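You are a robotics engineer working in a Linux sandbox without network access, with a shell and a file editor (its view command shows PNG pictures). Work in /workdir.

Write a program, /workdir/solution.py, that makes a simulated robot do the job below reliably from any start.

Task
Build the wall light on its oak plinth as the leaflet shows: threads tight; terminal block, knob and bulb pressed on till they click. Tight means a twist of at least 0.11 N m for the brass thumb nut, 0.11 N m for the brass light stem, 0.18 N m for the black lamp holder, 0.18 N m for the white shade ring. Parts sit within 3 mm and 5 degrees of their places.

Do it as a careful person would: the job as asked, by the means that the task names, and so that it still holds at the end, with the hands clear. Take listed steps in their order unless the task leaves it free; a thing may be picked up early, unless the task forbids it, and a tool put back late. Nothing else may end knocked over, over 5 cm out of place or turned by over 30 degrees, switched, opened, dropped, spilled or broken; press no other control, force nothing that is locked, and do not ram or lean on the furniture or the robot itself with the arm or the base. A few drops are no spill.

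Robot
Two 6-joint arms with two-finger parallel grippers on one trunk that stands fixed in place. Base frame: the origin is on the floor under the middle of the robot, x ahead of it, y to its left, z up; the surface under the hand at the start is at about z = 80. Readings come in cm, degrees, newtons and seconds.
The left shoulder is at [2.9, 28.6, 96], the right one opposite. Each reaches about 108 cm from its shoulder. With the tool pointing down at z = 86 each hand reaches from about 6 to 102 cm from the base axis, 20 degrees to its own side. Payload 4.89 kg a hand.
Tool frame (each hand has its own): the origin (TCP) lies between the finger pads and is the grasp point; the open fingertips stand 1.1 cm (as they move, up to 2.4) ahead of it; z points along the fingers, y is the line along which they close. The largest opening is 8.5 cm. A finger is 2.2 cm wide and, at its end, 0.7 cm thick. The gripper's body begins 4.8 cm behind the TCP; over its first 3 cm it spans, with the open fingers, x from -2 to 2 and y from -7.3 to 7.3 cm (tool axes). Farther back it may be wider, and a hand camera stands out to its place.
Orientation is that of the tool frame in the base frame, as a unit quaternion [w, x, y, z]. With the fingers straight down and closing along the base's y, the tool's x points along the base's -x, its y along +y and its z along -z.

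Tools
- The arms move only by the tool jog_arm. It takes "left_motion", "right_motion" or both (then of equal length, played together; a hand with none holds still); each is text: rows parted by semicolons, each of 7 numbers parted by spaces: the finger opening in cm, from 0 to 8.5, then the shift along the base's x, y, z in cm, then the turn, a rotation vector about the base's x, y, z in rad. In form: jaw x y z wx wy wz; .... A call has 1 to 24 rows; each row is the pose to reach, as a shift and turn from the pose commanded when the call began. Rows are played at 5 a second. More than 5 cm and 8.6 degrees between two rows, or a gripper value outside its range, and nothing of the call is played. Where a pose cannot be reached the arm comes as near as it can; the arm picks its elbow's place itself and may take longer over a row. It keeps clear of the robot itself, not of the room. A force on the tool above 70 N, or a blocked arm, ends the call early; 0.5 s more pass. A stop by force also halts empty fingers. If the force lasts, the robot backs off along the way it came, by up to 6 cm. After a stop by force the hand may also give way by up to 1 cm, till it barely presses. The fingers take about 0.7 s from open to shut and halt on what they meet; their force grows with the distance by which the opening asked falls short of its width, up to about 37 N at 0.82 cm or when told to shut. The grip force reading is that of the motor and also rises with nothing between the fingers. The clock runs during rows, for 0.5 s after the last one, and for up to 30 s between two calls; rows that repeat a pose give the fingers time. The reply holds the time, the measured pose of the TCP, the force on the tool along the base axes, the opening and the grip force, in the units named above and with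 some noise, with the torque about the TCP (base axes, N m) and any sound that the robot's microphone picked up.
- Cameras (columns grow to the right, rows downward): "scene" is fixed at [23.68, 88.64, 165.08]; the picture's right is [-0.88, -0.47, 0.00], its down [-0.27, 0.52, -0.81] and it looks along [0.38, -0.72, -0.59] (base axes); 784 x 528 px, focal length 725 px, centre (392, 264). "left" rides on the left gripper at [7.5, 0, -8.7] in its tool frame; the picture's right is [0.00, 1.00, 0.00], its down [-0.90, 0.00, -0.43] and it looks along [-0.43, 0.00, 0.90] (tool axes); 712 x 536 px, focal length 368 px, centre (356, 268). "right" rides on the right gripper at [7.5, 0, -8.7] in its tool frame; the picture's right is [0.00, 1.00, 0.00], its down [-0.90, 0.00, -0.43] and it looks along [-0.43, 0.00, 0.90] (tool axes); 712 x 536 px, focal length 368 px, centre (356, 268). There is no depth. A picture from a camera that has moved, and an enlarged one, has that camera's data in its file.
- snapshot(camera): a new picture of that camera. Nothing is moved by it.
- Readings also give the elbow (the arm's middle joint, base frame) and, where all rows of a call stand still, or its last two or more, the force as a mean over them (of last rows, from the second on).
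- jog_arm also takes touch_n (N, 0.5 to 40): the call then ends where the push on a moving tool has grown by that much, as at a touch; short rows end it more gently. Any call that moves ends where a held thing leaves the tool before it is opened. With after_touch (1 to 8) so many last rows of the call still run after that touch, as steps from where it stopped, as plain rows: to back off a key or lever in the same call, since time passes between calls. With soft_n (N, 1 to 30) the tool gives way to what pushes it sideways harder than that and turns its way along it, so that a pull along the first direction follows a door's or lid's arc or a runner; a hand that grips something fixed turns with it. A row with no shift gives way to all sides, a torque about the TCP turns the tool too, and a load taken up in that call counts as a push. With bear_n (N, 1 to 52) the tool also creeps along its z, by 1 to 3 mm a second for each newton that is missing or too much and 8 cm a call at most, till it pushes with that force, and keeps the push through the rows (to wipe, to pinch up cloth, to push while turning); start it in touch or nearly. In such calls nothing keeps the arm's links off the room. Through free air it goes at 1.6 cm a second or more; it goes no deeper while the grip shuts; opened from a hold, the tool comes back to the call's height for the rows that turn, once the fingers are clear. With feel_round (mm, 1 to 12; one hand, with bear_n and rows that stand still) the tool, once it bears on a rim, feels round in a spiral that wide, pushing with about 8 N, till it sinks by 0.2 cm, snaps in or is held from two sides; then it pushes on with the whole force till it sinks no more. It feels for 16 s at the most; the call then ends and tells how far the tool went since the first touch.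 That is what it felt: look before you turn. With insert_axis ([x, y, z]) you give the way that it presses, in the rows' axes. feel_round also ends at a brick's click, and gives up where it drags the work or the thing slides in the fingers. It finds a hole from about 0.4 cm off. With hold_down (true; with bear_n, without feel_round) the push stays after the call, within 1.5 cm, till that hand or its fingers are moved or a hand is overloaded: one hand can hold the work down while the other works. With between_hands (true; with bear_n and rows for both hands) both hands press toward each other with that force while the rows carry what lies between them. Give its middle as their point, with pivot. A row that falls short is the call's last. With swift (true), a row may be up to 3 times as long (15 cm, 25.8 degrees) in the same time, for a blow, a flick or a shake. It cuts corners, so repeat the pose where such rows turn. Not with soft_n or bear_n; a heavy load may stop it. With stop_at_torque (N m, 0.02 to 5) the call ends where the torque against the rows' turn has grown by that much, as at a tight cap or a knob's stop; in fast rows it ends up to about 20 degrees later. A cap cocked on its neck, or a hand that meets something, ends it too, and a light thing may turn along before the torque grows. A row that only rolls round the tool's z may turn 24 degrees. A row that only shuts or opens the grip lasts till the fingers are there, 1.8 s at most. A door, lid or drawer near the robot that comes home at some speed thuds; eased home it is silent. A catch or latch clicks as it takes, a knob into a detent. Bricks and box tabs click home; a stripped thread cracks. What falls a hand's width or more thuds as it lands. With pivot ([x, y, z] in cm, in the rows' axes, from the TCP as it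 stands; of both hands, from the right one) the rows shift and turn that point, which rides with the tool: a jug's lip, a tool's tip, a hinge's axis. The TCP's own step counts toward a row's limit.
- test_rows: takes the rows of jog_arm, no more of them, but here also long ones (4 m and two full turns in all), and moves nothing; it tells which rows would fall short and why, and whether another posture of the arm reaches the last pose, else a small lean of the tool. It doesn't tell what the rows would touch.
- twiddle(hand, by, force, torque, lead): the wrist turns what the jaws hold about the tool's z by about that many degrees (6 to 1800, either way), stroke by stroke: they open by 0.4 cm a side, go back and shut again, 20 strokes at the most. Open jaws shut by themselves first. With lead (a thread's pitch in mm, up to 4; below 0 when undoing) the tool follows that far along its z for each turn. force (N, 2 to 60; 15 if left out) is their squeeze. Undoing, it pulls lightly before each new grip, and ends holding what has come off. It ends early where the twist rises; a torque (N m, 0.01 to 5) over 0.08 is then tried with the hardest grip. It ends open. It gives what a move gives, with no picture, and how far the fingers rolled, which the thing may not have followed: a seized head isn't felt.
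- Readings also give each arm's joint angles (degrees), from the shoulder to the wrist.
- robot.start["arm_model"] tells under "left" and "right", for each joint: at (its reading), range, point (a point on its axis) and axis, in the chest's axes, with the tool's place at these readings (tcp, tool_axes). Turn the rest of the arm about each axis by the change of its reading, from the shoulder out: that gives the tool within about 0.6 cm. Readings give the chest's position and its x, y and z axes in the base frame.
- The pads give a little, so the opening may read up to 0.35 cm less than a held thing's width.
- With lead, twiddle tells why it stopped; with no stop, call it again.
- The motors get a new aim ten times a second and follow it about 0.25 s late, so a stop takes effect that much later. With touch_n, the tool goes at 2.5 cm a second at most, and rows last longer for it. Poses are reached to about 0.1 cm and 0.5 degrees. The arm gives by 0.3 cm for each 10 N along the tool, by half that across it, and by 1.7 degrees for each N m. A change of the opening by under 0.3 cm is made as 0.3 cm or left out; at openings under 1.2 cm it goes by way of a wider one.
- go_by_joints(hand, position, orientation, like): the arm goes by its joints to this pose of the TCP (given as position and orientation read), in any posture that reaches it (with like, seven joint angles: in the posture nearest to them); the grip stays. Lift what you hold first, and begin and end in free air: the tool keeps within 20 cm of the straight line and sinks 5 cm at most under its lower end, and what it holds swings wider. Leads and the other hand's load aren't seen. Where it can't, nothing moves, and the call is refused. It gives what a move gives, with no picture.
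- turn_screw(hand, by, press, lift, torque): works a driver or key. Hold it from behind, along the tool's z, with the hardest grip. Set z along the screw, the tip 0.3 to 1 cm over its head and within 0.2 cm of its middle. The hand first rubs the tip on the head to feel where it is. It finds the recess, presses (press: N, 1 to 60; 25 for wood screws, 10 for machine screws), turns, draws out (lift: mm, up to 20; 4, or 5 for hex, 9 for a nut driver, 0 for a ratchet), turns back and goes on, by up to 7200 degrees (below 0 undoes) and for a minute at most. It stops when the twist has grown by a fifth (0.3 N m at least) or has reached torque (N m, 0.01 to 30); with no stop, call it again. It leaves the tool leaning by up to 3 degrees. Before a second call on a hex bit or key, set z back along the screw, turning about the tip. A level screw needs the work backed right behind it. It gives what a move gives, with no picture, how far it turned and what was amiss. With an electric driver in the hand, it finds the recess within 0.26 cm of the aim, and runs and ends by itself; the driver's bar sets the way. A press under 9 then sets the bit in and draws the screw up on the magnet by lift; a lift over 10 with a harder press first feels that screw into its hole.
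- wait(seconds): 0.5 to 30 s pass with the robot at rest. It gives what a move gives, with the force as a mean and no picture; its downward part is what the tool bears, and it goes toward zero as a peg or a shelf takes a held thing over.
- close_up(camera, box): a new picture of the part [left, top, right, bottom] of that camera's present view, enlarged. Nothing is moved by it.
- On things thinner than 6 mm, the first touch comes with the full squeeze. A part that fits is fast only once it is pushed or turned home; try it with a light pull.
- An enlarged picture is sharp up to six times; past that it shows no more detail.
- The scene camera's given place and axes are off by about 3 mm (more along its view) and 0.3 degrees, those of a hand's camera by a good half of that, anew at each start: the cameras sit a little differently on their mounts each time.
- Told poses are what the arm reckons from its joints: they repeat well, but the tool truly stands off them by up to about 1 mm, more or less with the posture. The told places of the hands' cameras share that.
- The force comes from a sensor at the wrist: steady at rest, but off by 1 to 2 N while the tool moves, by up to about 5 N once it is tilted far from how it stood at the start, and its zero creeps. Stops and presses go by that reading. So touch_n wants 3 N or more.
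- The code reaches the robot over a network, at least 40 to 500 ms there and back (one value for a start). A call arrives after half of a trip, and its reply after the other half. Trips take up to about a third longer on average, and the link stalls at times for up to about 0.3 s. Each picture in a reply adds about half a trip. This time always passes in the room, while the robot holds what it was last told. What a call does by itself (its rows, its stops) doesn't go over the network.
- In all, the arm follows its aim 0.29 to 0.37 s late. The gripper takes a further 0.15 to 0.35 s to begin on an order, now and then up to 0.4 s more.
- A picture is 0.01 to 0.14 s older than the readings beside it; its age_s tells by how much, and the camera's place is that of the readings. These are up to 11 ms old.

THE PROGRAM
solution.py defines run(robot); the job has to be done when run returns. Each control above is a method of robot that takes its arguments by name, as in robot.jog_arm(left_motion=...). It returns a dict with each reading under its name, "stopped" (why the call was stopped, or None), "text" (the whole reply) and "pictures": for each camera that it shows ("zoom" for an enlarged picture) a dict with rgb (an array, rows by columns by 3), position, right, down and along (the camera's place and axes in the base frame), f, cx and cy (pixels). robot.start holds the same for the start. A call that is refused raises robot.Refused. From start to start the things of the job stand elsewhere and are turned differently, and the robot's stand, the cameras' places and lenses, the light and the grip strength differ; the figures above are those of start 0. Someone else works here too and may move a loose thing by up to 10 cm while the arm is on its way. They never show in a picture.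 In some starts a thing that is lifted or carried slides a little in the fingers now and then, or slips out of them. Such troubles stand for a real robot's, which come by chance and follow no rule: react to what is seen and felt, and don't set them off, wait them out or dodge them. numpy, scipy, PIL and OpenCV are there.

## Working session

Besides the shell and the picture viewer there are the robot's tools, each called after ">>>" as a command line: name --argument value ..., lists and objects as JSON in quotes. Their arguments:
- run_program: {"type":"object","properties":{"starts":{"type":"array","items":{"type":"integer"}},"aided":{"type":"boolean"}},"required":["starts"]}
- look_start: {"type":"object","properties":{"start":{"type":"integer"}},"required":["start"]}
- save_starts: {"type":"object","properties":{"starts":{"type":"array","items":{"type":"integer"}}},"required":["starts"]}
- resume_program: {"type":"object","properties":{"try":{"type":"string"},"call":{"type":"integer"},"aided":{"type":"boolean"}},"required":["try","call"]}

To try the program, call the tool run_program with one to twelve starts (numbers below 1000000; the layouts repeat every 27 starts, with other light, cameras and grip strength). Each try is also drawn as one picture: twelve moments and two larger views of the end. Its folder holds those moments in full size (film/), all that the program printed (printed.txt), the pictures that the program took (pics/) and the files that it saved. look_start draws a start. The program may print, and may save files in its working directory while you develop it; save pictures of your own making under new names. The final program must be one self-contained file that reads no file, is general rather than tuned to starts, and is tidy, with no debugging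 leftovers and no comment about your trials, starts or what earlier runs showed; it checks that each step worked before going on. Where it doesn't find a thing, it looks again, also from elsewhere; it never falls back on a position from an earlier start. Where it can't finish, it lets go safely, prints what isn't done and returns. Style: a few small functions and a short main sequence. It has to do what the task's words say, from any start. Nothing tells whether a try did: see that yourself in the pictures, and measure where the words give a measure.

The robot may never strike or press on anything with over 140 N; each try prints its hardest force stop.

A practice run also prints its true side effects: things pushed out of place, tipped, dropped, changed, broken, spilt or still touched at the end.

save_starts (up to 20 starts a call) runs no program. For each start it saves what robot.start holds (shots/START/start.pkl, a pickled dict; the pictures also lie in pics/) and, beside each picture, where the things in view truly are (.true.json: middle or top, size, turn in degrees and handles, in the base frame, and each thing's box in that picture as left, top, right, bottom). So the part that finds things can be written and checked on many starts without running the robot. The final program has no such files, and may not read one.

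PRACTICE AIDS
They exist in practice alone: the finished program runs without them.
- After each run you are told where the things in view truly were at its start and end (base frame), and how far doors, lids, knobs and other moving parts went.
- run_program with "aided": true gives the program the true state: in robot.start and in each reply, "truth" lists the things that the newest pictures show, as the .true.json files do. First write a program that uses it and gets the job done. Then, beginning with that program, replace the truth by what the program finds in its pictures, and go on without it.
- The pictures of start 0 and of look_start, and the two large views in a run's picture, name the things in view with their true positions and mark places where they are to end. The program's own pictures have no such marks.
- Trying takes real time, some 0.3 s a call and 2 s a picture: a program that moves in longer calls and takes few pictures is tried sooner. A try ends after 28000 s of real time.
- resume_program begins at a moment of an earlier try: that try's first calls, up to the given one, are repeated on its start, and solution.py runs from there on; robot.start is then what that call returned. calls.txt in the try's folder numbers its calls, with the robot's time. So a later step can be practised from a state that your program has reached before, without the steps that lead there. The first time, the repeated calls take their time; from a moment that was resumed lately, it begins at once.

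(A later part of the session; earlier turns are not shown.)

```bash
cd /workdir; cat dev/p4_*.py dev/p5_*.py
```

```text
from p3_vision import *
# ---------------------------------------------------------------- the hands

OPEN, ROLL = 8.5, 160
DOWN = np.diag([-1.0, 1.0, -1.0, 1.0])
MOUNT = pose((7.5, 0, -8.7), np.column_stack([Y, unit(np.array([-0.903, 0, -0.43])), unit(np.array([-0.43, 0, 0.903]))]))


def fingertip(gap):
    """How far the fingertips stand ahead of the TCP."""
    return np.interp(gap, [0, 2.5, 4, 5.5, 7, 8.5], [2.42, 2.4, 2.26, 2.0, 1.63, 1.1])


def pad_marks(gap):
    """The edges of the finger pads that a hand's own camera sees."""
    tip, ends = fingertip(gap), []
    for side in (-1, 1):
        face, inner, outer, rear, front = *(side * (gap / 2 + d) for d in (0, 0.115, 0.64)), tip - 3.75, tip - 0.37
        ends += [[(1.1, y, rear), (1.1, y, front)] for y in (inner, outer)]
        ends += [[(1.1, inner, z), (1.1, outer, z)] for z in (rear, front)]
        ends += [[(-1.1, face, rear + 0.6), (-1.1, face, front)], [(-0.7, face, tip), (0.7, face, tip)]]
    return Shape(Marks(np.add(ends, (0.07, 0, -0.02))))


@functools.lru_cache(None)
def finger_screen(gap):
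    """What the fingers and their links hide, a little enlarged."""
    tip = fingertip(gap)
    return Shape(Box((4.6, 8, 4), (0, 0, -8.7)), *[box for side in (-1, 1) for box in (
        Box((2.3, 0.9, 3.9), (0, side * (gap / 2 + 0.4), tip - 3.85)),
        Box((1.8, 1.5, 3.2), (0, side * (gap / 2 + 0.8), tip - 4.0)),
        Box((4.0, 4.5, 6.0), (0, side * (gap / 2 + 2.2), tip - 9.7)))])


@functools.lru_cache(None)
def gripper_balls(gap):
    """Balls (x, y, z, radius) that fill the gripper and its camera."""
    tip, face = fingertip(gap), gap / 2
    finger = [(x, face + y, tip, 0) for x in (-1.1, 0, 1.1) for y in (0, 0.75)]
    finger += [(x, face + 0.4, tip - back, 0.4) for x in (-0.75, 0, 0.75) for back in (0.4, 1.1, 1.8)]
    finger += [(x, face + 0.8, tip - 2.7, 0.8) for x in (-0.4, 0.4)]
    finger += [(0, face + 1.4, tip - 4.2, 1.4), (0, face + 1.3, tip - 6, 2), (0, 4.8, -7.5, 2.1)]
    body = [(0, 0, -9.5, 3.9), (0, 0, -13, 3.9), (0, 0, -17, 4.4), (0, 0, -21, 5.2), (7, 0, -10.5, 2.8), (4.5, 0, -11.5, 2)]
    return np.vstack([finger, np.multiply(finger, [1, -1, 1, 1]), body])


class Hand:
    """One arm: its readings, kinematics, moves and camera.

    While it has a part, held is that part's label and grasp tells how; clicked is the last part heard to click home.
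    """

    def __init__(self, robot, side):
        self.robot, self.side, self.sign = robot, side, 1 if side == "left" else -1
        self.shoulder, self.mount, self.whole = np.array([6, 42 * self.sign, 96]), MOUNT, robot.start["pictures"][side]
        self.rest = pose((38, 50 * self.sign, 114)) @ DOWN
        self.jaw, self.held, self.grasp, self.clicked = OPEN, None, None, None
        self.read(robot.start)

    def read(self, reply, aim=None):
        w, *xyz = reply[self.side + "_orientation"]
        self.pose = pose(reply[self.side + "_position"], Rotation.from_quat([*xyz, w]).as_matrix())
        self.gap, self.twist = reply[self.side + "_finger_gap"], reply[self.side + "_moment"][2]
        self.aim = aim if aim is not None and np.less(apart(self.pose, aim), (0.1, 0.5)).all() else self.pose

    def part(self):
        """The pose of the held part."""
        return self.pose @ inv(self.grasp.hold)

    def empty(self):
        """Whether the fingers have shut on nothing."""
        return self.gap < self.grasp.width / 3

    def joints(self, tool):
        """The wrist's middle, the far end of its link, the forearm's end, and the direction of the link."""
        wrist = carry(tool, -24.2 * Z)
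        x, y, _ = wrist - self.shoulder
        way = np.arctan2(y, x) + self.sign * np.arcsin(13.4 / max(np.hypot(x, y), 13.4))
        side = np.array([-np.sin(way), np.cos(way), 0])
        link = unit(np.cross(tool[:3, 2], side))
        return wrist, wrist - 10 * link, wrist - 10 * link + 13.4 * self.sign * side, link

    def slack(self, tool):
        """The reach that the arm has to spare at a tool pose."""
        return 81.7 - np.linalg.norm(self.joints(tool)[2] - self.shoulder)

    def roll(self, tool):
        link = self.joints(tool)[3]
        return np.degrees(np.arctan2(link @ tool[:3, 1], -link @ tool[:3, 0]))

    def fold(self, tool):
        """How far the tool is bent sideways toward the forearm."""
        _, link_end, forearm, _ = self.joints(tool)
        return 90 - angle(tool[:3, 2], forearm - link_end)

    def reaches(self, *tools):
        return all(self.slack(tool) > 0.4 and abs(self.roll(tool)) < ROLL + 6 and -80 < self.fold(tool) < 50 for tool in tools)

    def leaned(self, tool):
        """The pose, leaned outward just enough to come within reach."""
        axis = unit(np.cross(tool[:3, 3] - self.shoulder, Z))
        options = (turned(tool, tool[:3, 3], axis, lean) for lean in range(0, 40, 2))
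        return next((option for option in options if self.slack(option) > 0.4), tool)

    def effort(self, tool):
        """A mild preference for poses near the present one."""
        rolls = self.roll(self.aim), self.roll(tool)
        swing = angle(self.aim[:3, 2], tool[:3, 2])
        return (abs(rolls[1] - rolls[0]) + abs(rolls[1]) / 3 + swing) / 100 + apart(self.aim, tool)[0] / 50

    def balls(self, tool, gap):
        """The middles and radii of balls that fill the gripper and the end of the arm."""
        gripper, (wrist, link_end, forearm, _) = gripper_balls(round(gap, 1)), self.joints(tool)
        arm = [wrist, (wrist + link_end) / 2, link_end, (link_end + forearm) / 2, forearm, forearm + 10 * unit(self.shoulder - forearm)]
        return np.vstack([carry(tool, gripper[:, :3]), arm]), np.r_[gripper[:, 3], [6.0] * len(arm)]

    def line(self, start, goal, step=4.5):
        """Poses along the straight way, with the wrist rolling within its range."""
        rolls = self.roll(start), self.roll(goal)
        first, last = (p @ turn(Z, -roll) for p, roll in zip((start, goal), rolls))
        swing = Rotation.from_matrix(last[:3, :3] @ first[:3, :3].T).as_rotvec()
        shift, roll = goal[:3, 3] - start[:3, 3], rolls[1] - rolls[0]
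        spin = max(np.linalg.norm(np.degrees(swing) + roll * p[:3, 2]) for p in (start, goal))
        count = int(np.ceil(max(np.linalg.norm(shift) / step, spin / 8, 1)))
        return [pose(start[:3, 3] + t * shift, Rotation.from_rotvec(t * swing).as_matrix() @ first[:3, :3]) @ turn(Z, rolls[0] + t * roll)
                for t in np.arange(1, count + 1) / count]

    def motion(self, poses, jaw):
        """The poses as rows, with turns that run on past a half turn."""
        rows, last = [], np.zeros(3)
        for tool in poses:
            spin = Rotation.from_matrix(tool[:3, :3] @ self.aim[:3, :3].T).as_rotvec()
            last = spin - 2 * np.pi * unit(spin) * (np.linalg.norm(spin - last) > np.pi)
            rows.append(" ".join(f"{value:.4f}" for value in (jaw, *(tool[:3, 3] - self.aim[:3, 3]), *last)))
        return {self.side + "_motion": "; ".join(rows)}

    def can_play(self, poses, jaw):
        """Whether the arm gets through the poses in its present posture."""
        sample = poses[::-1 - len(poses) // 25][::-1]
        with contextlib.suppress(self.robot.Refused):
            return "fall short" not in self.robot.test_rows(**self.motion(sample, min(jaw, OPEN)))["text"]
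        return False

    def play(self, poses, jaw=None, **options):
        """Runs through the poses; tells whether it got to the end without a stop."""
        self.jaw = self.jaw if jaw is None else min(jaw, OPEN)
        for first in range(0, len(poses), 24):
            batch = poses[first:first + 24]
            try:
                reply = self.robot.jog_arm(**self.motion(batch, self.jaw), **options)
            except self.robot.Refused as refusal:
                raise Mishap(f"a move was refused ({refusal})") from refusal
            self.read(reply, None if reply["stopped"] else batch[-1])
            if "snap" in reply["text"]:
                self.clicked = self.held
            if self.held and self.empty():
                raise Mishap("it slipped out of the fingers")
            if reply["stopped"]:
                return False
        return True

    def move(self, goal, jaw=None, step=4.5, settle=2, **options):
        return self.play(self.line(self.aim, goal, step) + [goal] * settle, jaw, **options)

    def grip(self, jaw):
        self.play([self.aim], jaw)

    def view(self, picture, tool=None):
        tool = self.pose if tool is None else tool
        centre = picture["cx"] - 0.5, picture["cy"] - 0.5
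        return View(picture["rgb"], tool @ self.mount, picture["f"], centre, [(finger_screen(round(self.gap, 1)), tool)])

    def snapshot(self):
        return self.view(self.robot.snapshot(camera=self.side)["pictures"][self.side])

    def close_up(self, points):
        """An enlarged picture that shows the points."""
        size = np.array(self.whole["rgb"].shape[1::-1])
        pixels = np.clip(self.view(self.whole).project(points)[0], 0, size)
        half = size / 2 * np.clip((np.ptp(pixels, axis=0) / size).max(), 1 / 6, 1)
        middle = np.clip((pixels.min(0) + pixels.max(0)) / 2, half, size - half)
        box = np.round([*(middle - half), *(middle + half)]).astype(int).tolist()
        return self.view(self.robot.close_up(camera=self.side, box=box)["pictures"]["zoom"])

    def calibrate(self):
        """Finds the camera's place on its mount from where it sees the finger pads."""
        marks = pad_marks(self.gap)
        view = self.close_up(carry(self.pose, corners(marks, 0.6)))
        view.screens = []
        match = fit([view], marks, self.pose, freedom(0.3, 0), 0.6, 0.06)
        if match.score > 0.35:
            self.mount = inv(match.pose) @ self.pose @ self.mount
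from p4_hand import *
# ---------------------------------------------------------------- reading wide pictures

CELL = 0.25
GROUND = np.stack(np.meshgrid(np.arange(32, 104, CELL), np.arange(-64, 64, CELL), [TABLE + 1.8], indexing="ij"), -1)[:, :, 0]

# How each thing stands out from its surroundings: its colours (brightness, redness, yellowness), radius, hole and length.
Patch = namedtuple("Patch", "colours radius hole length", defaults=(0, 0))
BRASS, BLACK, WHITE = [(-0.6, 0.1, 0.6), (0, 0.3, 0.7)], [(-0.5, -0.05, -0.08)], [(0.25, 0, -0.03)]
PATCHES = dict(plinth=Patch([(0, 0.3, 0.45)], 8.5), rose=Patch(BRASS, 5.5), shade=Patch([(-0.5, -0.6, 0)], 7), cup=Patch(BRASS, 2.2),
               stem=Patch(BRASS, 0.9, length=4.4), holder=Patch(BLACK, 1.9), bulb=Patch(WHITE, 2.2), ring=Patch(WHITE, 2.1, hole=1.5),
               knob=Patch(BLACK, 1.4), block=Patch([(0.2, 0.5, 0.5), (0.4, 0.05, 0.05)], 0.9, length=1.2), nut=Patch(BRASS, 0.9))


def contrast_filters(patch):
    """Filters that set a patch against its rim, one for each way that it may point."""
    x, y = np.mgrid[-48:49, -48:49] * CELL
    for t in np.arange(12 if patch.length else 1) * np.pi / 12:
        distance = np.hypot(np.maximum(abs(x * np.cos(t) + y * np.sin(t)) - patch.length / 2, 0), y * np.cos(t) - x * np.sin(t))
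        inner = (distance >= patch.hole) & (distance <= patch.radius)
        outer = ~inner & (distance < 1.3 * patch.radius + 0.6)
        yield inner / inner.sum() - outer / outer.sum()


def spots(views, name):
    """Places where a patch of the thing's colour and size stands out, with how clearly, the clearest first."""
    patch, total, weights = PATCHES[name], 0, 0.2
    colours, width = np.array(patch.colours), 2 * patch.radius + patch.length / 2
    for view in views:
        seen = ndimage.binary_erosion(view.shows(GROUND[::4, ::4]), border_value=1)
        weight = np.kron(seen, np.ones((4, 4))) * unit(view.eye - GROUND)[..., 2] ** 6
        flat = np.clip((view.sample(view.project(GROUND)[0], 0.8) - [4.3, 0, 0]) * 80 + 128, 0, 255).astype(np.uint8)
        contrast = (flat.astype(np.float32) - cv2.medianBlur(flat, int(min(2.5 * width, 30) / CELL) | 1)) / 80
        along = contrast @ unit(colours).T
        aside = np.sqrt(np.maximum((contrast ** 2).sum(2, keepdims=True) - along ** 2, 0))
        likeness = np.maximum((along - 0.7 * aside) / np.linalg.norm(colours, axis=1), 0).max(2)
        total, weights = total + weight * np.tanh(likeness), weights + weight
    clarity = np.max([cv2.filter2D(total / weights, -1, kernel) for kernel in contrast_filters(patch)], 0)
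    peaks = (clarity == ndimage.maximum_filter(clarity, int(width / CELL))) & (clarity > 0.1)
    return sorted(zip(GROUND[peaks], clarity[peaks]), key=lambda spot: -spot[1])


def rough_match(views, name, place):
    """The thing's pose at a spot, from the nearest wide views."""
    around = place + 2 * np.array([X, -X, Y, -Y])
    views = sorted(views, key=lambda view: np.linalg.norm(view.eye - place) - 10 * view.shows(around).sum())[:4]
    tilts = dict(plinth=[0], rose=[0], shade=[0], bulb=[0, 70], stem=[0, 90], holder=[0, 90], block=[0, 25, 90]).get(name, [0, 20])
    span = 1.4 + SHAPES[name].size / 15
    return identify(views, name, place + 0.15 * SHAPES[name].high[2] * Z, span, tilts, rivals=2, finest=0.25, wobble=0.08)


def raised_points(left, right, known):
    """Points that stand above the table, from two pictures taken a sideways step apart; sight lines to known points are left out."""
    lens, pad = np.array([[left.f, 0, left.centre[0]], [0, left.f, left.centre[1]], [0, 0, 1]]), 176
    aligned = cv2.warpPerspective(right.rgb, lens @ (inv(left.camera) @ right.camera)[:3, :3] @ inv(lens), left.rgb.shape[1::-1])
    pair = [np.pad((255 * (rgb / 255) ** 0.6).astype(np.uint8), ((0, 0), (pad, 0), (0, 0))) for rgb in (left.rgb, aligned)]
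    matcher = cv2.StereoSGBM_create(16, pad - 16, 5, 400, 2400, 1, 31, 12, 150, 1, cv2.STEREO_SGBM_MODE_SGBM_3WAY)
    shift = matcher.compute(*pair)[:, pad:] / 16
    texture = abs(cv2.Sobel(cv2.GaussianBlur(pair[0][:, pad:], (0, 0), 1.2), cv2.CV_32F, 1, 0)).max(2)
    v, u = np.nonzero((shift > 16) & (texture > 10))
    depth = left.f * np.linalg.norm(right.eye - left.eye) / shift[v, u]
    points = carry(left.camera, np.column_stack([u, v, np.ones(len(u))]) @ inv(lens).T * depth[:, None])
    low = abs(points[:, 2] - TABLE) < 1.5
    points = points[points[:, 2] > np.median(np.r_[points[low, 2], TABLE]) + 1.5]
    for view in left, right:
        points = points[cKDTree(view.project(known)[0]).query(view.project(points)[0], distance_upper_bound=9)[0] > 8]
        for a, b in SIGNS:
            points = points[view.shows(points + 0.6 * (a * view.camera[:3, 0] + b * view.camera[:3, 1]))]
    return points


def solid_points(points):
    """One point for each half centimetre of the larger clusters; stray points are left out."""
    cells = np.floor(points - points.min(0)).astype(int)
    counts = np.zeros(cells.max(0) + 1, int)
    np.add.at(counts, tuple(cells.T), 1)
    clusters = ndimage.label(counts > 3, np.ones((3, 3, 3)))[0]
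    cluster = clusters[tuple(cells.T)]
    points = points[(cluster > 0) & (np.bincount(clusters.ravel())[cluster] > 45)]
    return points[np.unique(np.round(points * 2), axis=0, return_index=True)[1]]
```

```bash
cd /workdir; cat dev/p7_*.py; cat dev/tail.py; cat dev/build.py
```

```text
from p6_bench import *
# ---------------------------------------------------------------- gripping and setting down

# hold: the tool's pose in the part's frame; incline: the tool's tilt against the part's axis, positive with the camera up.
Grasp = namedtuple("Grasp", "hold width incline shallow")
SQUARE, SIDEWAYS = (0, -10, 10, -20, 20), (-25, 30, 45, 62, 70, 80, 90, 100, 115, 135, -45, -72, -90, -115, -135)
ENDWISE = "stem", "nut", "knob"


def grasps(name, incline):
    """The grasps of a part at one incline, from all round its axis."""
    part = PARTS[name]
    places = [(part.tips + 1.1 * np.sin(np.radians(abs(incline))), 0)]
    if incline in SIDEWAYS:
        places = itertools.product(part.sides, (part.depth, part.depth - 0.3))
    for (height, depth), spin in itertools.product(places, range(0, 360, 90 if name == "block" else 15)):
        width = 3.0 if name == "block" and spin % 180 else part.width
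        tips = turn(Z, spin) @ pose(height * Z)
        if name == "shade":
            tips = tips @ pose(7 * Y) @ turn(X, -RIM_FLARE) @ turn(Z, 180 * (spin % 30 > 0))
        if name in ENDWISE and abs(incline) == 90 and height == part.sides[1]:
            tips, width = turn(Z, spin) @ pose(SHAPES[name].middle) @ turn(X, 90), SHAPES[name].high[2]
        yield Grasp(tips @ turn(Y, incline) @ DOWN @ pose((depth - fingertip(width)) * Z), width, incline, incline in SIDEWAYS and depth < part.depth)


def way_back(name, grasp):
    """The step along the tool that takes the fingertips clear of the part."""
    skin = carry(inv(grasp.hold), SHAPES[name].skin)
    return pose((skin[:, 2].min() - fingertip(grasp.width) - 1.5) * Z)


def hover_height(label):
    base = PARTS[kind(label)].base
    return PLACES[base][2] + SHAPES[base].high[2] + 1 - PLACES[label][2]


def seat_turns(bench, hand, label, grasp):
    """The turns about its axis in which the hand can bring a part down on its place."""
    place = bench.place(label)
    return [turn(Z, spin) for spin in range(0, 360, 180 if kind(label) in KEYED else 15)
            if hand.reaches(*[shifted(place, up * Z) @ turn(Z, spin) @ grasp.hold for up in (0, hover_height(label))])]


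def fitters(bench, label):
    """The hands, each with an incline, that can fit a part: square on if any can, else leaning."""
    name = kind(label)
    able = [[(hand, incline) for hand in bench.hands if seat_turns(bench, hand, label, next(grasps(name, incline)))]
            for incline in ((0, -10, -25) if name == "bulb" else (0, -10))]
    return sum(able, []) if name == "bulb" else able[0] or able[1]


def free_places(bench, hand, obstacles):
    """The three most open places on the bare table in front of the board."""
    places = [bench.lamp[:3, 3] * [1, 0.5, 0] + [x, y, TABLE] for x in (-23, -29) for y in range(-24, 25, 6)]
    return sorted(places, key=lambda place: abs(place[1] - hand.aim[1, 3] / 4) / 20 - min(obstacles.query(place)[0], 9))[:3]


def landing(bench, hand, name, grasp, obstacles):
    """The tool pose that stands a part up on a free place, or failing that lays it there with its top toward the robot."""
    up, shape = unit(grasp.hold[:3, 2] * [-1, -1, 0]), SHAPES[name]
    lying = pose(axes=[-Z, np.cross(Z, up), up]) @ pose(-shape.middle)
    for attitude, spins in [(pose(), range(0, 360, 20))] + [(lying, range(-45, 46, 15))] * (grasp.incline in SIDEWAYS):
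        attitude = shifted(attitude, -carry(attitude, shape.skin)[:, 2].min() * Z)
        tools = [pose(place) @ turn(Z, spin) @ attitude @ grasp.hold for place in free_places(bench, hand, obstacles) for spin in spins]
        for tool in sorted(filter(hand.reaches, tools), key=hand.effort)[::3]:
            if crowding(obstacles, hand, tool, grasp.width + 1.6, fingers=0.5) < 6:
                return tool
    return None


def best_grasp(bench, label):
    """The best way to take a loose part: the hand, the grasp, the opening, and whether it serves to fit the part."""
    name, frame, obstacles, fitting = kind(label), bench.loose[label], bench.obstacles(label), fitters(bench, label)
    options, best, choice = [], 60, None
    for incline in SQUARE + SIDEWAYS:
        for grasp, hand in itertools.product(grasps(name, incline), bench.hands):
            tool = frame @ grasp.hold
            if tool[2, 2] < -0.2 and hand.reaches(tool):
                direct = (hand, incline) in fitting and grasp.width == PARTS[name].width
                cost = hand.effort(tool) + angle(tool[:3, 2], -Z) / 30 + min(abs(incline), 70) / 15 + 7 * (not direct)
                again = sum(abs(tool[:3, 1] @ other[:3, 1]) > 0.9 and apart(tool, other)[0] < 3 for other in bench.grips)
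                options.append((cost + 2 * grasp.shallow + 6 * again, hand, grasp, direct))
    for cost, hand, grasp, direct in sorted(options, key=lambda option: option[0]):
        tool, back = frame @ grasp.hold, way_back(name, grasp)
        if cost < best and hand.reaches(tool @ back) and crowding(obstacles, hand, tool, grasp.width) < HIT:
            cost, opening = min((cost + 1 / margin + crowding(obstacles, hand, tool, grasp.width + margin, fingers=0.8)
                                 + crowding(obstacles, hand, tool @ back, grasp.width + margin) / 2, grasp.width + margin) for margin in (1.6, 0.8))
            if cost < best and not direct:
                down = landing(bench, hand, name, grasp, obstacles)
                cost += 100 if down is None else angle((down @ inv(grasp.hold))[:3, 2], Z) / 9
            if cost < best:
                best, choice = cost, (hand, grasp, opening, direct)
    if choice is None:
        raise bench.miss(label, "there is no room to grip it")
    return choice


def picker(bench, label):
    """The hand that will likely fetch a part: one that reaches it, and if possible can fit it."""
    fitting, above = [hand for hand, _ in fitters(bench, label)], pose(bench.loose[label][:3, 3] + 6 * Z) @ DOWN
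    return min(bench.hands, key=lambda hand: 3 * max(0, 1 - hand.slack(above)) - hand.slack(above) / 50 + 8 * (hand not in fitting))


def pick(bench, label):
    """Takes up a loose part; returns the hand, and whether the part can be fitted as it is held."""
    hand, grasp, opening, direct = best_grasp(bench, label)
    tool, back = bench.loose[label] @ grasp.hold, way_back(kind(label), grasp)
    take_turn(bench, hand)
    travel(bench, hand, tool @ back, opening)
    bench.grips.append(tool)
    if hand.move(tool, step=0.5, settle=1, touch_n=6):
        hand.grasp = grasp
        hand.grip(0)
        if abs(hand.gap + 0.1 - grasp.width) < 0.3 and not hand.empty():
            hand.held = label
            if bench.caught(label, bench.loose.pop(label)):
                return hand, True
            hand.move(hand.leaned(shifted(tool @ back, Z)), step=1.5)
            return hand, direct
        hand.grip(opening)
    hand.move(tool @ back, step=2)
    raise bench.miss(label, "the fingers did not find it")


def check_hold(hand, view):
    """Corrects the grasp from a picture of the part between the fingers."""
    name, shape = kind(hand.held), SHAPES[kind(hand.held)]
    lever = carry(hand.part(), shape.middle) - carry(hand.pose, 1.5 * Z)
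    steady, slid = (fit([view], shape, hand.part(), freedom(shift, swing, hand.pose[:3, :3], lever), reach, 0.06)
                    for shift, swing, reach in (((0.08, 0.02, 0.06), (0.3, 1, 0.7), 0.25), ((0.5, 0.04, 0.5), (5 if name == "shade" else 1, 12, 3), 0.8)))
    match = slid if slid.score > 1.15 * steady.score else steady
    if match.score < 0.25:
        raise Mishap("it sits askew in the fingers")
    hand.grasp = hand.grasp._replace(hold=inv(match.pose) @ hand.pose)


def look_at_held(hand):
    return hand.close_up(carry(hand.part(), corners(SHAPES[kind(hand.held)], 0.8)))


def let_go(bench, hand):
    """Opens the fingers and draws them straight back."""
    label, hand.held = hand.held, None
    bench.loose[label] = hand.part()
    hand.grip(hand.grasp.width + 1)
    hand.move(hand.leaned(hand.aim @ way_back(kind(label), hand.grasp)), step=1.5)


def set_down(bench, hand):
    """Puts the held part on the bare table."""
    tool = landing(bench, hand, kind(hand.held), hand.grasp, bench.obstacles())
    if tool is None:
        raise Mishap("there is no room to set it down")
    frame = tool @ inv(hand.grasp.hold)
    travel(bench, hand, shifted(tool, 2 * Z))
    with contextlib.suppress(Mishap):
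        check_hold(hand, look_at_held(hand))
    hand.move(shifted(frame @ hand.grasp.hold, 0.8 * Z), step=0.5, touch_n=4)
    hand.move(shifted(frame @ hand.grasp.hold, -0.8 * Z), step=0.15, settle=0, touch_n=3)
    let_go(bench, hand)


def fetch(bench, label):
    """Gets a part into a hand that can fit it, standing it up or handing it over on the table if need be."""
    for _ in range(5):
        examine(bench, picker(bench, label), label)
        hand, direct = pick(bench, label)
        if direct:
            return hand
        set_down(bench, hand)
    raise Mishap("it does not stay standing")
# ================================================================ development logging
import pickle, time, traceback, os


class Rec:
    def __init__(s, robot):
        s._r, s.start, s.Refused, s.n, s.clock, s.t0 = robot, robot.start, robot.Refused, 0, 0, time.time()
        s.f = open('log.txt', 'w')

    def __getattr__(s, name):
        f = getattr(s._r, name)

        def call(**k):
            t = time.time(); rep = f(**k); s.n += 1; s.clock = rep.get('clock', s.clock)
            for side in ('left', 'right'):
                if side + '_motion' in k and name == 'jog_arm':
                    rows = k[side + '_motion'].split(';'); o = {a: b for a, b in k.items() if 'motion' not in a}
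                    w, *q = rep[side + '_orientation']; R = Rotation.from_quat([*q, w]).as_matrix()
                    extra = ' '.join(l for l in rep['text'].split('\n') if not any(l.startswith(p) for p in ('clock', 'left_', 'right_', 'chest')))
                    s.f.write('  #%d t%.0f (%.0fs) %s n%d [%s] %s -> p%s tilt%.1f j6 %.0f gap%.2f g%.0f F%s M%s %s %s\n' % (
                        s.n, s.clock, time.time() - t, side[0], len(rows), ' '.join('%.2f' % float(v) for v in rows[-1].split()), o or '', rep[side + '_position'], angle(R[:, 2], -Z),
                        rep[side + '_joint angles'][-1], rep[side + '_finger_gap'], rep[side + '_grasp_force'], rep[side + '_wrist_force'], rep[side + '_moment'], rep['stopped'] or '', extra[:300]))
            if name == 'test_rows' and 'short' in rep['text']: s.f.write('#%d t%.0f r0 TEST %s\n' % (s.n, s.clock, rep['text'][:200].replace('\n', ' ')))
            s.f.flush()
            return rep
        return call


G = dict(rec=None, depth=0, k=0, bench=None)


def say(*a):
    r = G['rec']; line = '#%d t%.0f r%.0f ' % (r.n, r.clock, time.time() - r.t0) + ' '.join(str(x) for x in a)
    r.f.write(line + '\n'); r.f.flush()


def fmt(T):
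    return 'p%s tilt %.1f dir %.0f yaw %.1f' % (T[:3, 3].round(2), angle(T[:3, 2], Z), heading(T[:3, 2]), heading(T[:3, 0]))


def shape_name(shape):
    return next((n for n, s in SHAPES.items() if s is shape), None)


def overlay(v, shape, frames, text, size=420):
    im = (255 * (v.rgb[:, :, ::-1] / 255.) ** .75).astype(np.uint8).copy(); px = []
    for T in frames:
        p = v.edges(shape, T)[0]; px.append(v.project(p[v.shows(p)])[0])
    a = v.project(carry(frames[-1], corners(shape)))[0]
    a = np.clip(a, -100, 800); c = (a.min(0) + a.max(0)) / 2; h = np.ptp(a, axis=0).max() * .6 + 4; s = size / (2 * h); o = c - h
    im = cv2.warpAffine(im, np.array([[s, 0, -o[0] * s], [0, s, -o[1] * s]]), (size, size), flags=cv2.INTER_CUBIC)
    for k, q in enumerate(px):
        for x, y in (q - o) * s:
            cv2.circle(im, (int(round(x * 16)), int(round(y * 16))), 16, (255, 0, 255) if k == len(px) - 1 else (255, 255, 0), -1, cv2.LINE_AA, 4)
    cv2.putText(im, text, (4, 18), 0, .55, (0, 0, 0), 3); cv2.putText(im, text, (4, 18), 0, .55, (0, 255, 255), 1)
    return im


def pack(v):
    return v.rgb, v.camera, v.f, v.centre, [(shape_name(s) or float(s.solids[1].high[1] * -2 + 0.1), T) for s, T in v.screens]


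def dump(tag, views, shape, match, args):
    name = shape_name(shape) or 'pads'; G['k'] += 1; os.makedirs('ov', exist_ok=True)
    stem = 'ov/%03d_%04d_%s_%s' % (G['k'], G['rec'].n, tag, name)
    cv2.imwrite(stem + '.jpg', np.hstack([overlay(v, shape, [match.pose], '%d %s %s %.2f' % (G['rec'].n, tag, name, match.score)) for v in views[:2]]))
    pickle.dump(([pack(v) for v in views], name, args, tuple(match)), open(stem + '.pkl', 'wb'))
    return stem


def wrap_fit(f):
    def g(views, shape, guess, *a, **k):
        m = f(views, shape, guess, *a, **k)
        if not G['depth']:
            import sys
            tag = sys._getframe(1).f_code.co_name
            tag = sys._getframe(2).f_code.co_name if tag.startswith('<') else tag
            dump(tag, views, shape, m, (guess, a, k))
            say('fit', G['k'], tag, shape_name(shape), 'score %.2f len %.1f' % m[1:], fmt(m.pose), 'moved', (m.pose[:3, 3] - guess[:3, 3]).round(2), '%.1f deg' % apart(guess, m.pose)[1])
        return m
    return g


def wrap_identify(f):
    def g(views, name, *a, **k):
        G['depth'] += 1
        try: m = f(views, name, *a, **k)
        finally: G['depth'] -= 1
        if views[0].f > 400 or not k:
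            dump('identify', views, SHAPES[name], m, (a, k)); say('identify', G['k'], name, 'score %.2f len %.1f' % m[1:], fmt(m.pose), 'mid', carry(m.pose, SHAPES[name].middle).round(2))
        return m
    return g


def wrap_log(f):
    def g(*a, **k):
        b = next((x for x in a if isinstance(x, Bench)), None)
        if b is not None: G['bench'] = b
        say('>', f.__name__, *[x.side if isinstance(x, Hand) else x for x in a if isinstance(x, (Hand, str))])
        if f.__name__ == 'complete': save_state(b)
        if f.__name__ == 'note_scene': pickle.dump([pack(v) for v in a[1]], open('survey%d.pkl' % G['rec'].n, 'wb'))
        if f.__name__ == 'note_part' and len(a[2]) == 2: pickle.dump([pack(v) for v in a[2]], open('again%d.pkl' % G['rec'].n, 'wb'))
        try: r = f(*a, **k)
        except Mishap as e:
            say('!', f.__name__, e); raise
        if f.__name__ == 'note_scene':
            say('lamp', fmt(b.lamp), 'clutter', len(b.clutter))
            for l, T in b.loose.items(): say('  ', l, fmt(T), 'mid', carry(T, SHAPES[kind(l)].middle).round(1))
        if f.__name__ == 'best_grasp': say('grasp', r[0].side, 'incline', r[1].incline, 'width', r[1].width, 'shallow', r[1].shallow, 'open', r[2], 'direct', r[3])
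        if f.__name__ == 'examine': say('seen', fmt(b.loose[a[2]]))
        if f.__name__ in ('lower', 'press', 'tighten'):
            h = next(x for x in a if isinstance(x, Hand)); say('<', f.__name__, r, 'height %.2f' % height_over(G['bench'], h), 'off', (inv(G['bench'].place(h.held)) @ h.part())[:2, 3].round(2))
        return r
    return g


def save_state(b):
    pickle.dump((b.lamp, b.built, b.loose, b.clutter, b.misses, [h.mount for h in b.hands]), open('state%04d.pkl' % G['rec'].n, 'wb'))


fit, identify = wrap_fit(fit), wrap_identify(identify)
for _n in 'complete survey note_scene find_again examine best_grasp pick set_down aim_at_place lower press screw tighten let_go verify free_hands'.split():
    globals()[_n] = wrap_log(globals()[_n])
_run = run


def run(robot):
    G['rec'] = Rec(robot)
    try: _run(G['rec'])
    except Exception:
        say(traceback.format_exc()); print(traceback.format_exc()[-1500:])
    say('end')
import sys,re,glob
src=''
for f in sorted(glob.glob('/workdir/dev/p[0-9]_*.py')):
    t=re.sub(r'^from p\d_\w+ import \*\n','',open(f).read(),flags=re.M)
    src+=('\n\n' if src else '')+t
if len(sys.argv)>1:
    src+='\n\n'+open('/workdir/dev/tail.py').read()
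    for extra in sys.argv[2:]: src+='\n\n'+open('/workdir/dev/'+extra).read()
open('/workdir/solution.py','w').write(src);compile(src,'solution.py','exec');print(src.count('\n'),'lines')
```

```bash
cd /workdir; ls runs/020_start218 | head -40; cat runs/020_start218/printed.txt | head -30; python3 dev/lg.py 020 218 0 110 | cut -c1-260 | head -120
```

```text
calls.txt
film
film.png
log.txt
ov
pics
printed.txt
solution.py
state0002.pkl
state0080.pkl
survey54.pkl
rose: its place is not where it was
rose: its place is not where it was
rose: its place is not where it was
rose: its place is not where it was
rose: its place is not where it was
rose: its place is not where it was
rose: it slipped out of the fingers
rose: its place is not where it was
rose: its place is not where it was
rose: its place is not where it was
rose: its place is not where it was
rose: its place is not where it was
Not done: rose, nut1, nut2, knob, stem, cup, holder, shade, ring, bulb
#1 t0 r1 fit 1 calibrate None score 0.83 len 17.9 p[ 50.9   23.68 115.4 ] tilt 179.9 dir 90 yaw 180.0 moved [ 0.1   0.02 -0.33] 0.0 deg
#2 t0 r3 fit 2 calibrate None score 0.70 len 18.1 p[ 59.04 -28.2  109.11] tilt 180.0 dir 0 yaw 180.0 moved [ 0.17  0.   -0.15] 0.0 deg
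#2 t0 r3 > complete block
#2 t0 r3 > free_hands
#2 t0 r3 > find_again block
#2 t0 r3 > survey
  #4 t4 r n9 [8.50 -20.87 -21.80 4.74 0.00 0.00 0.00]  -> p[38.04, -49.95, 113.95] tilt0.0 j6 -38 gap8.52 g0 F[0.4, 0.1, 0.3] M[0.01, 0.06, -0.01]  
  #6 t7 l n8 [8.50 21.91 7.34 8.11 -0.00 -0.49 -0.00]  -> p[72.69, 31.03, 123.84] tilt27.7 j6 -2 gap8.52 g0 F[-1.5, -0.2, 0.4] M[0.04, -0.15, 0.02]  
  #9 t10 l n4 [8.50 0.00 6.00 0.00 0.00 0.00 0.00]  -> p[72.7, 37.01, 123.85] tilt27.7 j6 -8 gap8.52 g0 F[-1.6, -0.4, 0.0] M[0.07, -0.2, 0.03]  
  #12 t16 l n21 [8.50 -19.17 -10.70 -6.89 -1.11 0.40 2.23]  -> p[53.53, 26.3, 116.96] tilt25.0 j6 137 gap8.52 g0 F[-0.7, 0.7, -0.2] M[-0.08, -0.07, 0.02]  
  #15 t19 l n4 [8.50 -3.86 -4.60 0.00 0.00 0.00 0.00]  -> p[49.66, 21.72, 116.94] tilt25.0 j6 144 gap8.52 g0 F[-1.2, 1.1, 0.2] M[-0.1, -0.11, 0.02]  
  #18 t23 l n9 [8.50 27.86 -5.40 0.00 0.00 0.00 0.00]  -> p[77.57, 16.36, 116.95] tilt25.1 j6 148 gap8.52 g0 F[-1.0, 0.7, -0.1] M[-0.08, -0.11, 0.01]  
  #21 t25 l n4 [8.50 -3.86 -4.60 0.00 0.00 0.00 0.00]  -> p[73.67, 11.67, 116.93] tilt25.1 j6 152 gap8.52 g0 F[-1.0, 1.0, -0.3] M[-0.13, -0.11, 0.01]  
  #24 t29 l n10 [8.50 3.86 34.60 0.00 0.00 0.00 0.00]  -> p[77.5, 46.31, 116.93] tilt25.0 j6 121 gap8.52 g0 F[-1.0, 0.3, -0.3] M[-0.05, -0.13, 0.05]  
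  #27 t32 l n4 [8.50 -3.86 -4.60 0.00 0.00 0.00 0.00]  -> p[73.65, 41.69, 116.95] tilt25.0 j6 124 gap8.52 g0 F[-0.8, 0.7, -0.3] M[-0.09, -0.08, 0.02]  
  #30 t38 l n20 [8.50 -35.68 8.29 -2.95 0.53 -0.19 -2.39]  -> p[38.02, 49.96, 114.01] tilt0.3 j6 -38 gap8.52 g0 F[0.5, -0.4, -0.2] M[0.08, 0.06, 0.0]  
  #32 t42 r n11 [8.50 34.71 13.00 9.84 0.00 -0.49 0.00]  -> p[72.72, -36.91, 123.79] tilt28.0 j6 -8 gap8.52 g0 F[0.1, -1.3, -1.2] M[0.14, -0.06, 0.08]  
  #35 t44 r n4 [8.50 -0.01 5.91 0.05 -0.00 0.00 0.00]  -> p[72.76, -31.05, 123.89] tilt28.0 j6 -2 gap8.52 g0 F[0.4, -2.3, -1.3] M[0.24, -0.02, 0.15]  
  #38 t51 r n21 [8.50 -23.03 9.29 -6.89 1.11 0.40 -2.23]  -> p[49.69, -21.78, 117.01] tilt25.0 j6 143 gap8.52 g0 F[0.1, -1.6, -1.1] M[0.22, -0.02, 0.07]  
  #41 t53 r n4 [8.50 3.86 -4.60 0.00 0.00 0.00 0.00]  -> p[53.54, -26.37, 116.98] tilt25.0 j6 136 gap8.52 g0 F[-0.3, -1.0, -1.4] M[0.13, -0.08, 0.02]  
  #44 t57 r n8 [8.50 20.14 14.60 0.00 0.00 0.00 0.00]  -> p[73.67, -11.75, 116.98] tilt24.9 j6 152 gap8.52 g0 F[-0.1, -0.9, -1.5] M[0.13, -0.08, 0.05]  
  #47 t60 r n4 [8.50 3.86 -4.60 0.00 0.00 0.00 0.00]  -> p[77.54, -16.38, 116.98] tilt24.9 j6 148 gap8.52 g0 F[-0.1, -0.9, -1.7] M[0.15, -0.07, 0.01]  
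  #50 t63 r n8 [8.50 -3.86 -25.40 0.00 0.00 0.00 0.00]  -> p[73.69, -41.8, 117.0] tilt25.0 j6 124 gap8.52 g0 F[-0.1, -1.3, -1.4] M[0.19, -0.06, 0.05]  
  #53 t66 r n4 [8.50 3.85 -4.50 -0.05 0.00 -0.00 -0.00]  -> p[77.53, -46.32, 116.93] tilt25.0 j6 121 gap8.52 g0 F[-0.1, -1.1, -1.6] M[0.14, -0.06, 0.05]  
#54 t66 r98 > note_scene
#54 t66 r137 lamp p[81.01  2.42 83.1 ] tilt 0.0 dir 0 yaw 89.9 clutter 28891
#54 t66 r137    rose p[89.77 21.16 80.67] tilt 0.0 dir 0 yaw -0.1 mid [89.8 21.2 83.2]
#54 t66 r137    shade p[ 88.67 -21.86  80.92] tilt 0.0 dir 0 yaw 0.0 mid [ 88.7 -21.9  82.4]
#54 t66 r137    cup p[78.11 34.09 80.08] tilt 9.3 dir 80 yaw -0.2 mid [78.1 34.2 80.7]
#54 t66 r137    stem p[93.97 38.93 80.68] tilt 90.5 dir 153 yaw -24.2 mid [91.  40.4 80.6]
#54 t66 r137    holder p[ 70.13 -10.72  80.82] tilt 0.4 dir -22 yaw -0.0 mid [ 70.2 -10.7  83.1]
#54 t66 r137    bulb p[ 58.97 -18.66  80.59] tilt 66.0 dir -62 yaw -62.6 mid [ 60.7 -22.   82.3]
#54 t66 r137    ring p[ 67.23 -25.91  81.04] tilt 0.2 dir -13 yaw -0.0 mid [ 67.2 -25.9  81.6]
#54 t66 r137    knob p[59.4  -6.69 79.94] tilt 0.8 dir -23 yaw 0.0 mid [59.4 -6.7 80.8]
#54 t66 r137    block p[66.88  4.95 80.74] tilt 30.6 dir 172 yaw -171.2 mid [66.5  5.  81.4]
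#54 t66 r137    nut1 p[69.85  9.91 80.55] tilt 5.5 dir -9 yaw 0.2 mid [69.9  9.9 81.4]
#54 t66 r137    nut2 p[66.39 26.59 79.62] tilt 9.2 dir -164 yaw -0.0 mid [66.3 26.6 80.5]
#54 t66 r137 > examine left block
  #56 t91 r n20 [8.50 -39.54 -3.70 -2.95 -0.53 -0.19 2.39]  -> p[38.01, -49.99, 113.96] tilt0.4 j6 -38 gap8.52 g0 F[0.6, 0.8, 0.4] M[-0.07, 0.08, 0.0]  
  #58 t96 l n16 [8.50 28.76 -48.26 -27.25 0.00 0.00 -0.52]  -> p[66.72, 1.74, 86.72] tilt0.1 j6 -7 gap8.52 g0 F[-0.1, 0.7, 0.1] M[-0.11, -0.01, 0.0]  
  #61 t98 l n4 [8.50 2.70 4.68 0.00 0.00 0.00 0.00]  -> p[69.44, 6.44, 86.72] tilt0.0 j6 -11 gap8.52 g0 F[0.0, 0.3, -0.3] M[-0.05, -0.01, 0.02]  
#62 t98 r171 identify 3 block score 0.68 len 67.2 p[66.8   5.17 80.82] tilt 31.1 dir 180 yaw -174.5 mid [66.42  5.17 81.45]
#62 t98 r171 seen p[66.8   5.17 80.82] tilt 31.1 dir 180 yaw -174.5
#62 t98 r171 > pick block
#62 t98 r171 > best_grasp block
#62 t98 r171 grasp left incline 0 width 1.8 shallow False open 3.4000000000000004 direct True
  #64 t103 l n8 [3.40 -5.44 -1.22 -1.32 -0.17 -0.53 0.59]  -> p[64.01, 5.19, 85.4] tilt31.0 j6 27 gap3.36 g0 F[-1.9, 0.0, 0.2] M[0.02, -0.21, 0.01]  
  #65 t106 l n6 [3.40 1.23 -0.01 -2.04 0.00 0.00 0.00] {touch_n: 6} -> p[65.27, 5.18, 83.41] tilt30.9 j6 27 gap3.36 g0 F[-1.9, 0.2, 0.3] M[-0.03, -0.19, 0.02]  
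  #66 t107 l n1 [0.00 0.00 0.00 0.00 0.00 0.00 0.00]  -> p[65.26, 5.18, 83.41] tilt30.9 j6 27 gap1.80 g34 F[-1.7, -0.2, 0.2] M[0.02, -0.19, 0.05]  
  #67 t109 l n5 [0.00 -1.23 0.01 3.04 0.00 0.00 0.00]  -> p[64.05, 5.25, 86.4] tilt30.9 j6 27 gap1.80 g34 F[-1.7, -0.1, -0.1] M[0.02, -0.18, 0.02]  
#67 t109 r183 > aim_at_place left
  #69 t115 l n14 [0.00 16.99 1.73 6.46 -0.40 0.44 1.45]  -> p[81.03, 6.98, 92.86] tilt0.2 j6 106 gap1.80 g34 F[-0.1, 0.4, -0.4] M[-0.08, 0.0, 0.01]  
  #72 t118 l n4 [0.00 -0.01 -4.50 -2.00 0.00 0.00 0.00]  -> p[81.0, 2.45, 90.92] tilt0.2 j6 108 gap1.80 g34 F[-0.1, 0.9, -0.1] M[-0.15, 0.01, 0.02]  
#73 t118 r201 fit 4 check_hold block score 0.53 len 27.9 p[81.    2.51 87.95] tilt 0.1 dir 98 yaw -90.0 moved [0.   0.07 0.04] 0.1 deg
#73 t118 r201 fit 5 check_hold block score 0.52 len 27.9 p[81.01  2.51 87.97] tilt 0.2 dir 88 yaw -90.1 moved [0.01 0.06 0.05] 0.1 deg
#73 t118 r201 fit 6 aim_at_place bracket score 0.59 len 87.2 p[81.03  2.45 83.19] tilt 0.0 dir 0 yaw 90.2 moved [0.03 0.03 0.09] 0.3 deg
#73 t118 r201 > lower left
  #74 t121 l n3 [0.00 0.03 -0.07 -0.07 0.00 0.00 0.00]  -> p[80.99, 2.4, 90.83] tilt0.1 j6 109 gap1.80 g34 F[0.0, 0.7, 0.0] M[-0.12, 0.03, 0.02]  
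  #75 t124 l n14 [0.00 0.00 0.00 -4.83 0.00 0.00 0.00] {touch_n: 3} -> p[81.01, 2.37, 86.54] tilt0.1 j6 109 gap1.80 g34 F[-0.3, 0.6, 0.9] M[-0.09, -0.05, 0.03] stopped in row 14 (left hand): the force on the tool changed by as much as was asked; the commanded 
  #76 t126 l n5 [0.00 0.00 0.00 0.00 0.00 0.00 0.00] {bear_n: 4, } -> p[81.02, 2.36, 86.52] tilt0.0 j6 109 gap1.80 g34 F[-0.7, 0.9, 3.8] M[-0.13, -0.03, 0.03]  
#76 t126 r214 < lower None height 0.30 off [-0.02  0.01]
#76 t126 r214 > press left
  #77 t128 l n5 [0.00 0.00 0.00 0.00 0.00 0.00 0.00] {bear_n: 20, } -> p[81.01, 2.4, 86.4] tilt0.1 j6 109 gap1.80 g34 F[-4.4, 3.3, 18.5] M[-0.11, 0.16, 0.03]  
#77 t128 r218 < press True height 0.18 off [0.01 0.01]
#77 t128 r218 > let_go left
  #78 t130 l n1 [2.80 0.00 0.00 0.00 0.00 0.00 0.00]  -> p[81.0, 2.41, 86.28] tilt0.4 j6 109 gap2.80 g0 F[-0.1, 0.5, 0.0] M[-0.08, -0.01, 0.03]  
  #79 t132 l n4 [2.80 -0.01 0.01 2.42 0.00 0.00 0.00]  -> p[80.97, 2.41, 87.77] tilt0.2 j6 109 gap2.80 g0 F[0.0, 0.4, -0.4] M[-0.06, 0.01, 0.0]  
#79 t132 r224 > verify left block
#80 t132 r225 fit 7 verify block score 0.64 len 32.4 p[81.02  2.48 83.45] tilt 0.4 dir -142 yaw 90.2 moved [-0.02  0.03  0.2 ] 0.4 deg
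#80 t132 r225 > complete rose
#80 t132 r225 > examine left rose
  #82 t136 l n10 [8.50 10.30 16.50 4.94 -0.00 0.00 -1.05]  -> p[91.3, 18.85, 92.67] tilt0.3 j6 36 gap8.52 g0 F[-0.1, 0.1, 0.1] M[-0.02, -0.02, 0.03]  
  #85 t139 l n4 [8.50 -2.70 4.68 0.00 0.00 0.00 0.00]  -> p[88.6, 23.55, 92.67] tilt0.3 j6 33 gap8.52 g0 F[0.1, 0.3, 0.0] M[-0.04, 0.01, 0.03]  
#86 t139 r236 identify 8 rose score 0.54 len 194.4 p[90.93 22.91 80.87] tilt 0.2 dir 80 yaw -72.9 mid [90.94 22.92 83.37]
#86 t139 r236 fit 9 settle rose score 0.52 len 194.5 p[90.94 22.92 80.89] tilt 0.0 dir 0 yaw 83.1 moved [-0.   -0.   -0.01] 0.0 deg
#86 t139 r236 seen p[90.94 22.92 80.89] tilt 0.0 dir 0 yaw 83.1
#86 t139 r236 > pick rose
#86 t139 r236 > best_grasp rose
#86 t139 r236 grasp left incline 0 width 2.4 shallow False open 4.0 direct True
  #88 t144 l n3 [4.00 2.36 -0.67 -2.92 0.00 0.00 -0.12]  -> p[90.93, 22.91, 89.78] tilt0.1 j6 27 gap3.96 g0 F[-0.2, 0.6, -0.2] M[-0.1, -0.02, 0.02]  
  #89 t146 l n9 [4.00 0.00 0.00 -3.70 0.00 0.00 0.00] {touch_n: 6} -> p[90.92, 22.93, 86.02] tilt0.1 j6 27 gap3.96 g0 F[-0.1, 0.4, 0.3] M[-0.06, 0.0, 0.02]  
  #90 t148 l n1 [0.00 0.00 0.00 0.00 0.00 0.00 0.00]  -> p[90.92, 22.93, 86.03] tilt0.1 j6 27 gap2.36 g34 F[0.4, 0.2, 0.2] M[-0.02, 0.01, 0.02]  
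  #91 t150 l n6 [0.00 0.00 0.00 4.70 0.00 0.00 0.00]  -> p[90.96, 22.89, 90.8] tilt0.1 j6 27 gap2.36 g34 F[0.0, 0.4, -2.3] M[-0.07, 0.02, 0.0]  
#91 t150 r250 > aim_at_place left
  #93 t154 l n6 [0.00 -2.99 -16.45 4.29 -0.02 -0.03 0.12]  -> p[87.98, 6.42, 95.07] tilt2.0 j6 45 gap2.36 g34 F[-0.2, 0.6, -1.7] M[-0.1, 0.0, 0.02]  
  #96 t157 l n4 [0.00 -6.92 -4.02 -2.00 0.01 0.03 -0.00]  -> p[81.04, 2.44, 93.02] tilt0.1 j6 49 gap2.36 g34 F[0.1, 0.3, -1.8] M[-0.04, 0.02, 0.03]  
#97 t157 r266 fit 10 check_hold rose score 0.47 len 65.5 p[81.08  2.45 87.88] tilt 0.3 dir -180 yaw 90.4 moved [0.03 0.01 0.06] 0.2 deg
#97 t157 r266 fit 11 check_hold rose score 0.46 len 65.5 p[81.09  2.45 87.89] tilt 0.3 dir 175 yaw 90.5 moved [0.03 0.01 0.07] 0.3 deg
#97 t157 r266 fit 12 aim_at_place bracket score 0.05 len 60.3 p[81.11  2.32 83.1 ] tilt 0.0 dir 0 yaw 90.2 moved [ 0.08 -0.13 -0.  ] 0.0 deg
#97 t157 r266 ! aim_at_place its place is not where it was
#97 t157 r266 > free_hands
#97 t157 r266 > set_down left
  #99 t163 l n13 [0.00 -23.02 4.77 -5.94 0.00 0.00 -0.18]  -> p[58.05, 7.2, 87.09] tilt0.2 j6 41 gap2.36 g33 F[0.0, 0.5, -1.7] M[-0.08, 0.01, 0.04]  
#100 t163 r276 fit 13 check_hold rose score 0.41 len 65.5 p[58.09  7.18 81.92] tilt 0.4 dir 60 yaw 80.0 moved [ 0.    0.   -0.03] 0.4 deg
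#100 t163 r276 fit 14 check_hold rose score 0.41 len 65.5 p[58.09  7.19 81.92] tilt 0.4 dir 64 yaw 79.6 moved [ 0.    0.   -0.03] 0.6 deg
  #101 t165 l n5 [0.00 -0.04 -0.01 -1.17 0.00 -0.01 0.00] {touch_n: 4} -> p[58.04, 7.21, 85.98] tilt0.5 j6 41 gap2.36 g34 F[-0.1, 0.6, -1.5] M[-0.08, 0.0, 0.04]  
  #102 t168 l n11 [0.00 0.00 0.00 -1.60 0.00 0.00 0.00] {touch_n: 3} -> p[58.06, 7.21, 85.16] tilt0.4 j6 41 gap2.36 g34 F[0.1, -0.3, -0.5] M[0.01, 0.05, 0.04] stopped in row 9 (left hand): the force on the tool changed by as much as was asked; the commanded po
#102 t168 r284 > let_go left
  #103 t170 l n1 [3.40 0.00 0.00 0.00 0.00 0.00 0.00]  -> p[58.06, 7.21, 85.16] tilt0.4 j6 41 gap3.40 g0 F[-0.1, 0.2, -0.4] M[-0.02, 0.0, 0.03]  
  #104 t172 l n5 [3.40 -0.02 0.00 3.73 0.00 0.00 0.00]  -> p[57.94, 7.23, 88.84] tilt0.4 j6 41 gap3.40 g0 F[-0.3, 0.3, 0.0] M[-0.04, -0.03, 0.01]  
#104 t172 r288 > find_again rose
  #106 t175 l n6 [8.50 -5.21 -2.72 16.66 0.00 0.01 -0.35]  -> p[52.74, 4.43, 105.54] tilt0.1 j6 26 gap8.52 g0 F[-0.1, 0.3, -0.5] M[-0.03, 0.0, 0.02]  
  #109 t177 l n4 [8.50 0.00 5.40 0.00 0.00 0.00 0.00]  -> p[52.81, 9.88, 105.53] tilt0.2 j6 21 gap8.52 g0 F[0.0, 0.1, -0.3] M[-0.01, -0.03, 0.02]  
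#110 t177 r298 > examine left rose
```

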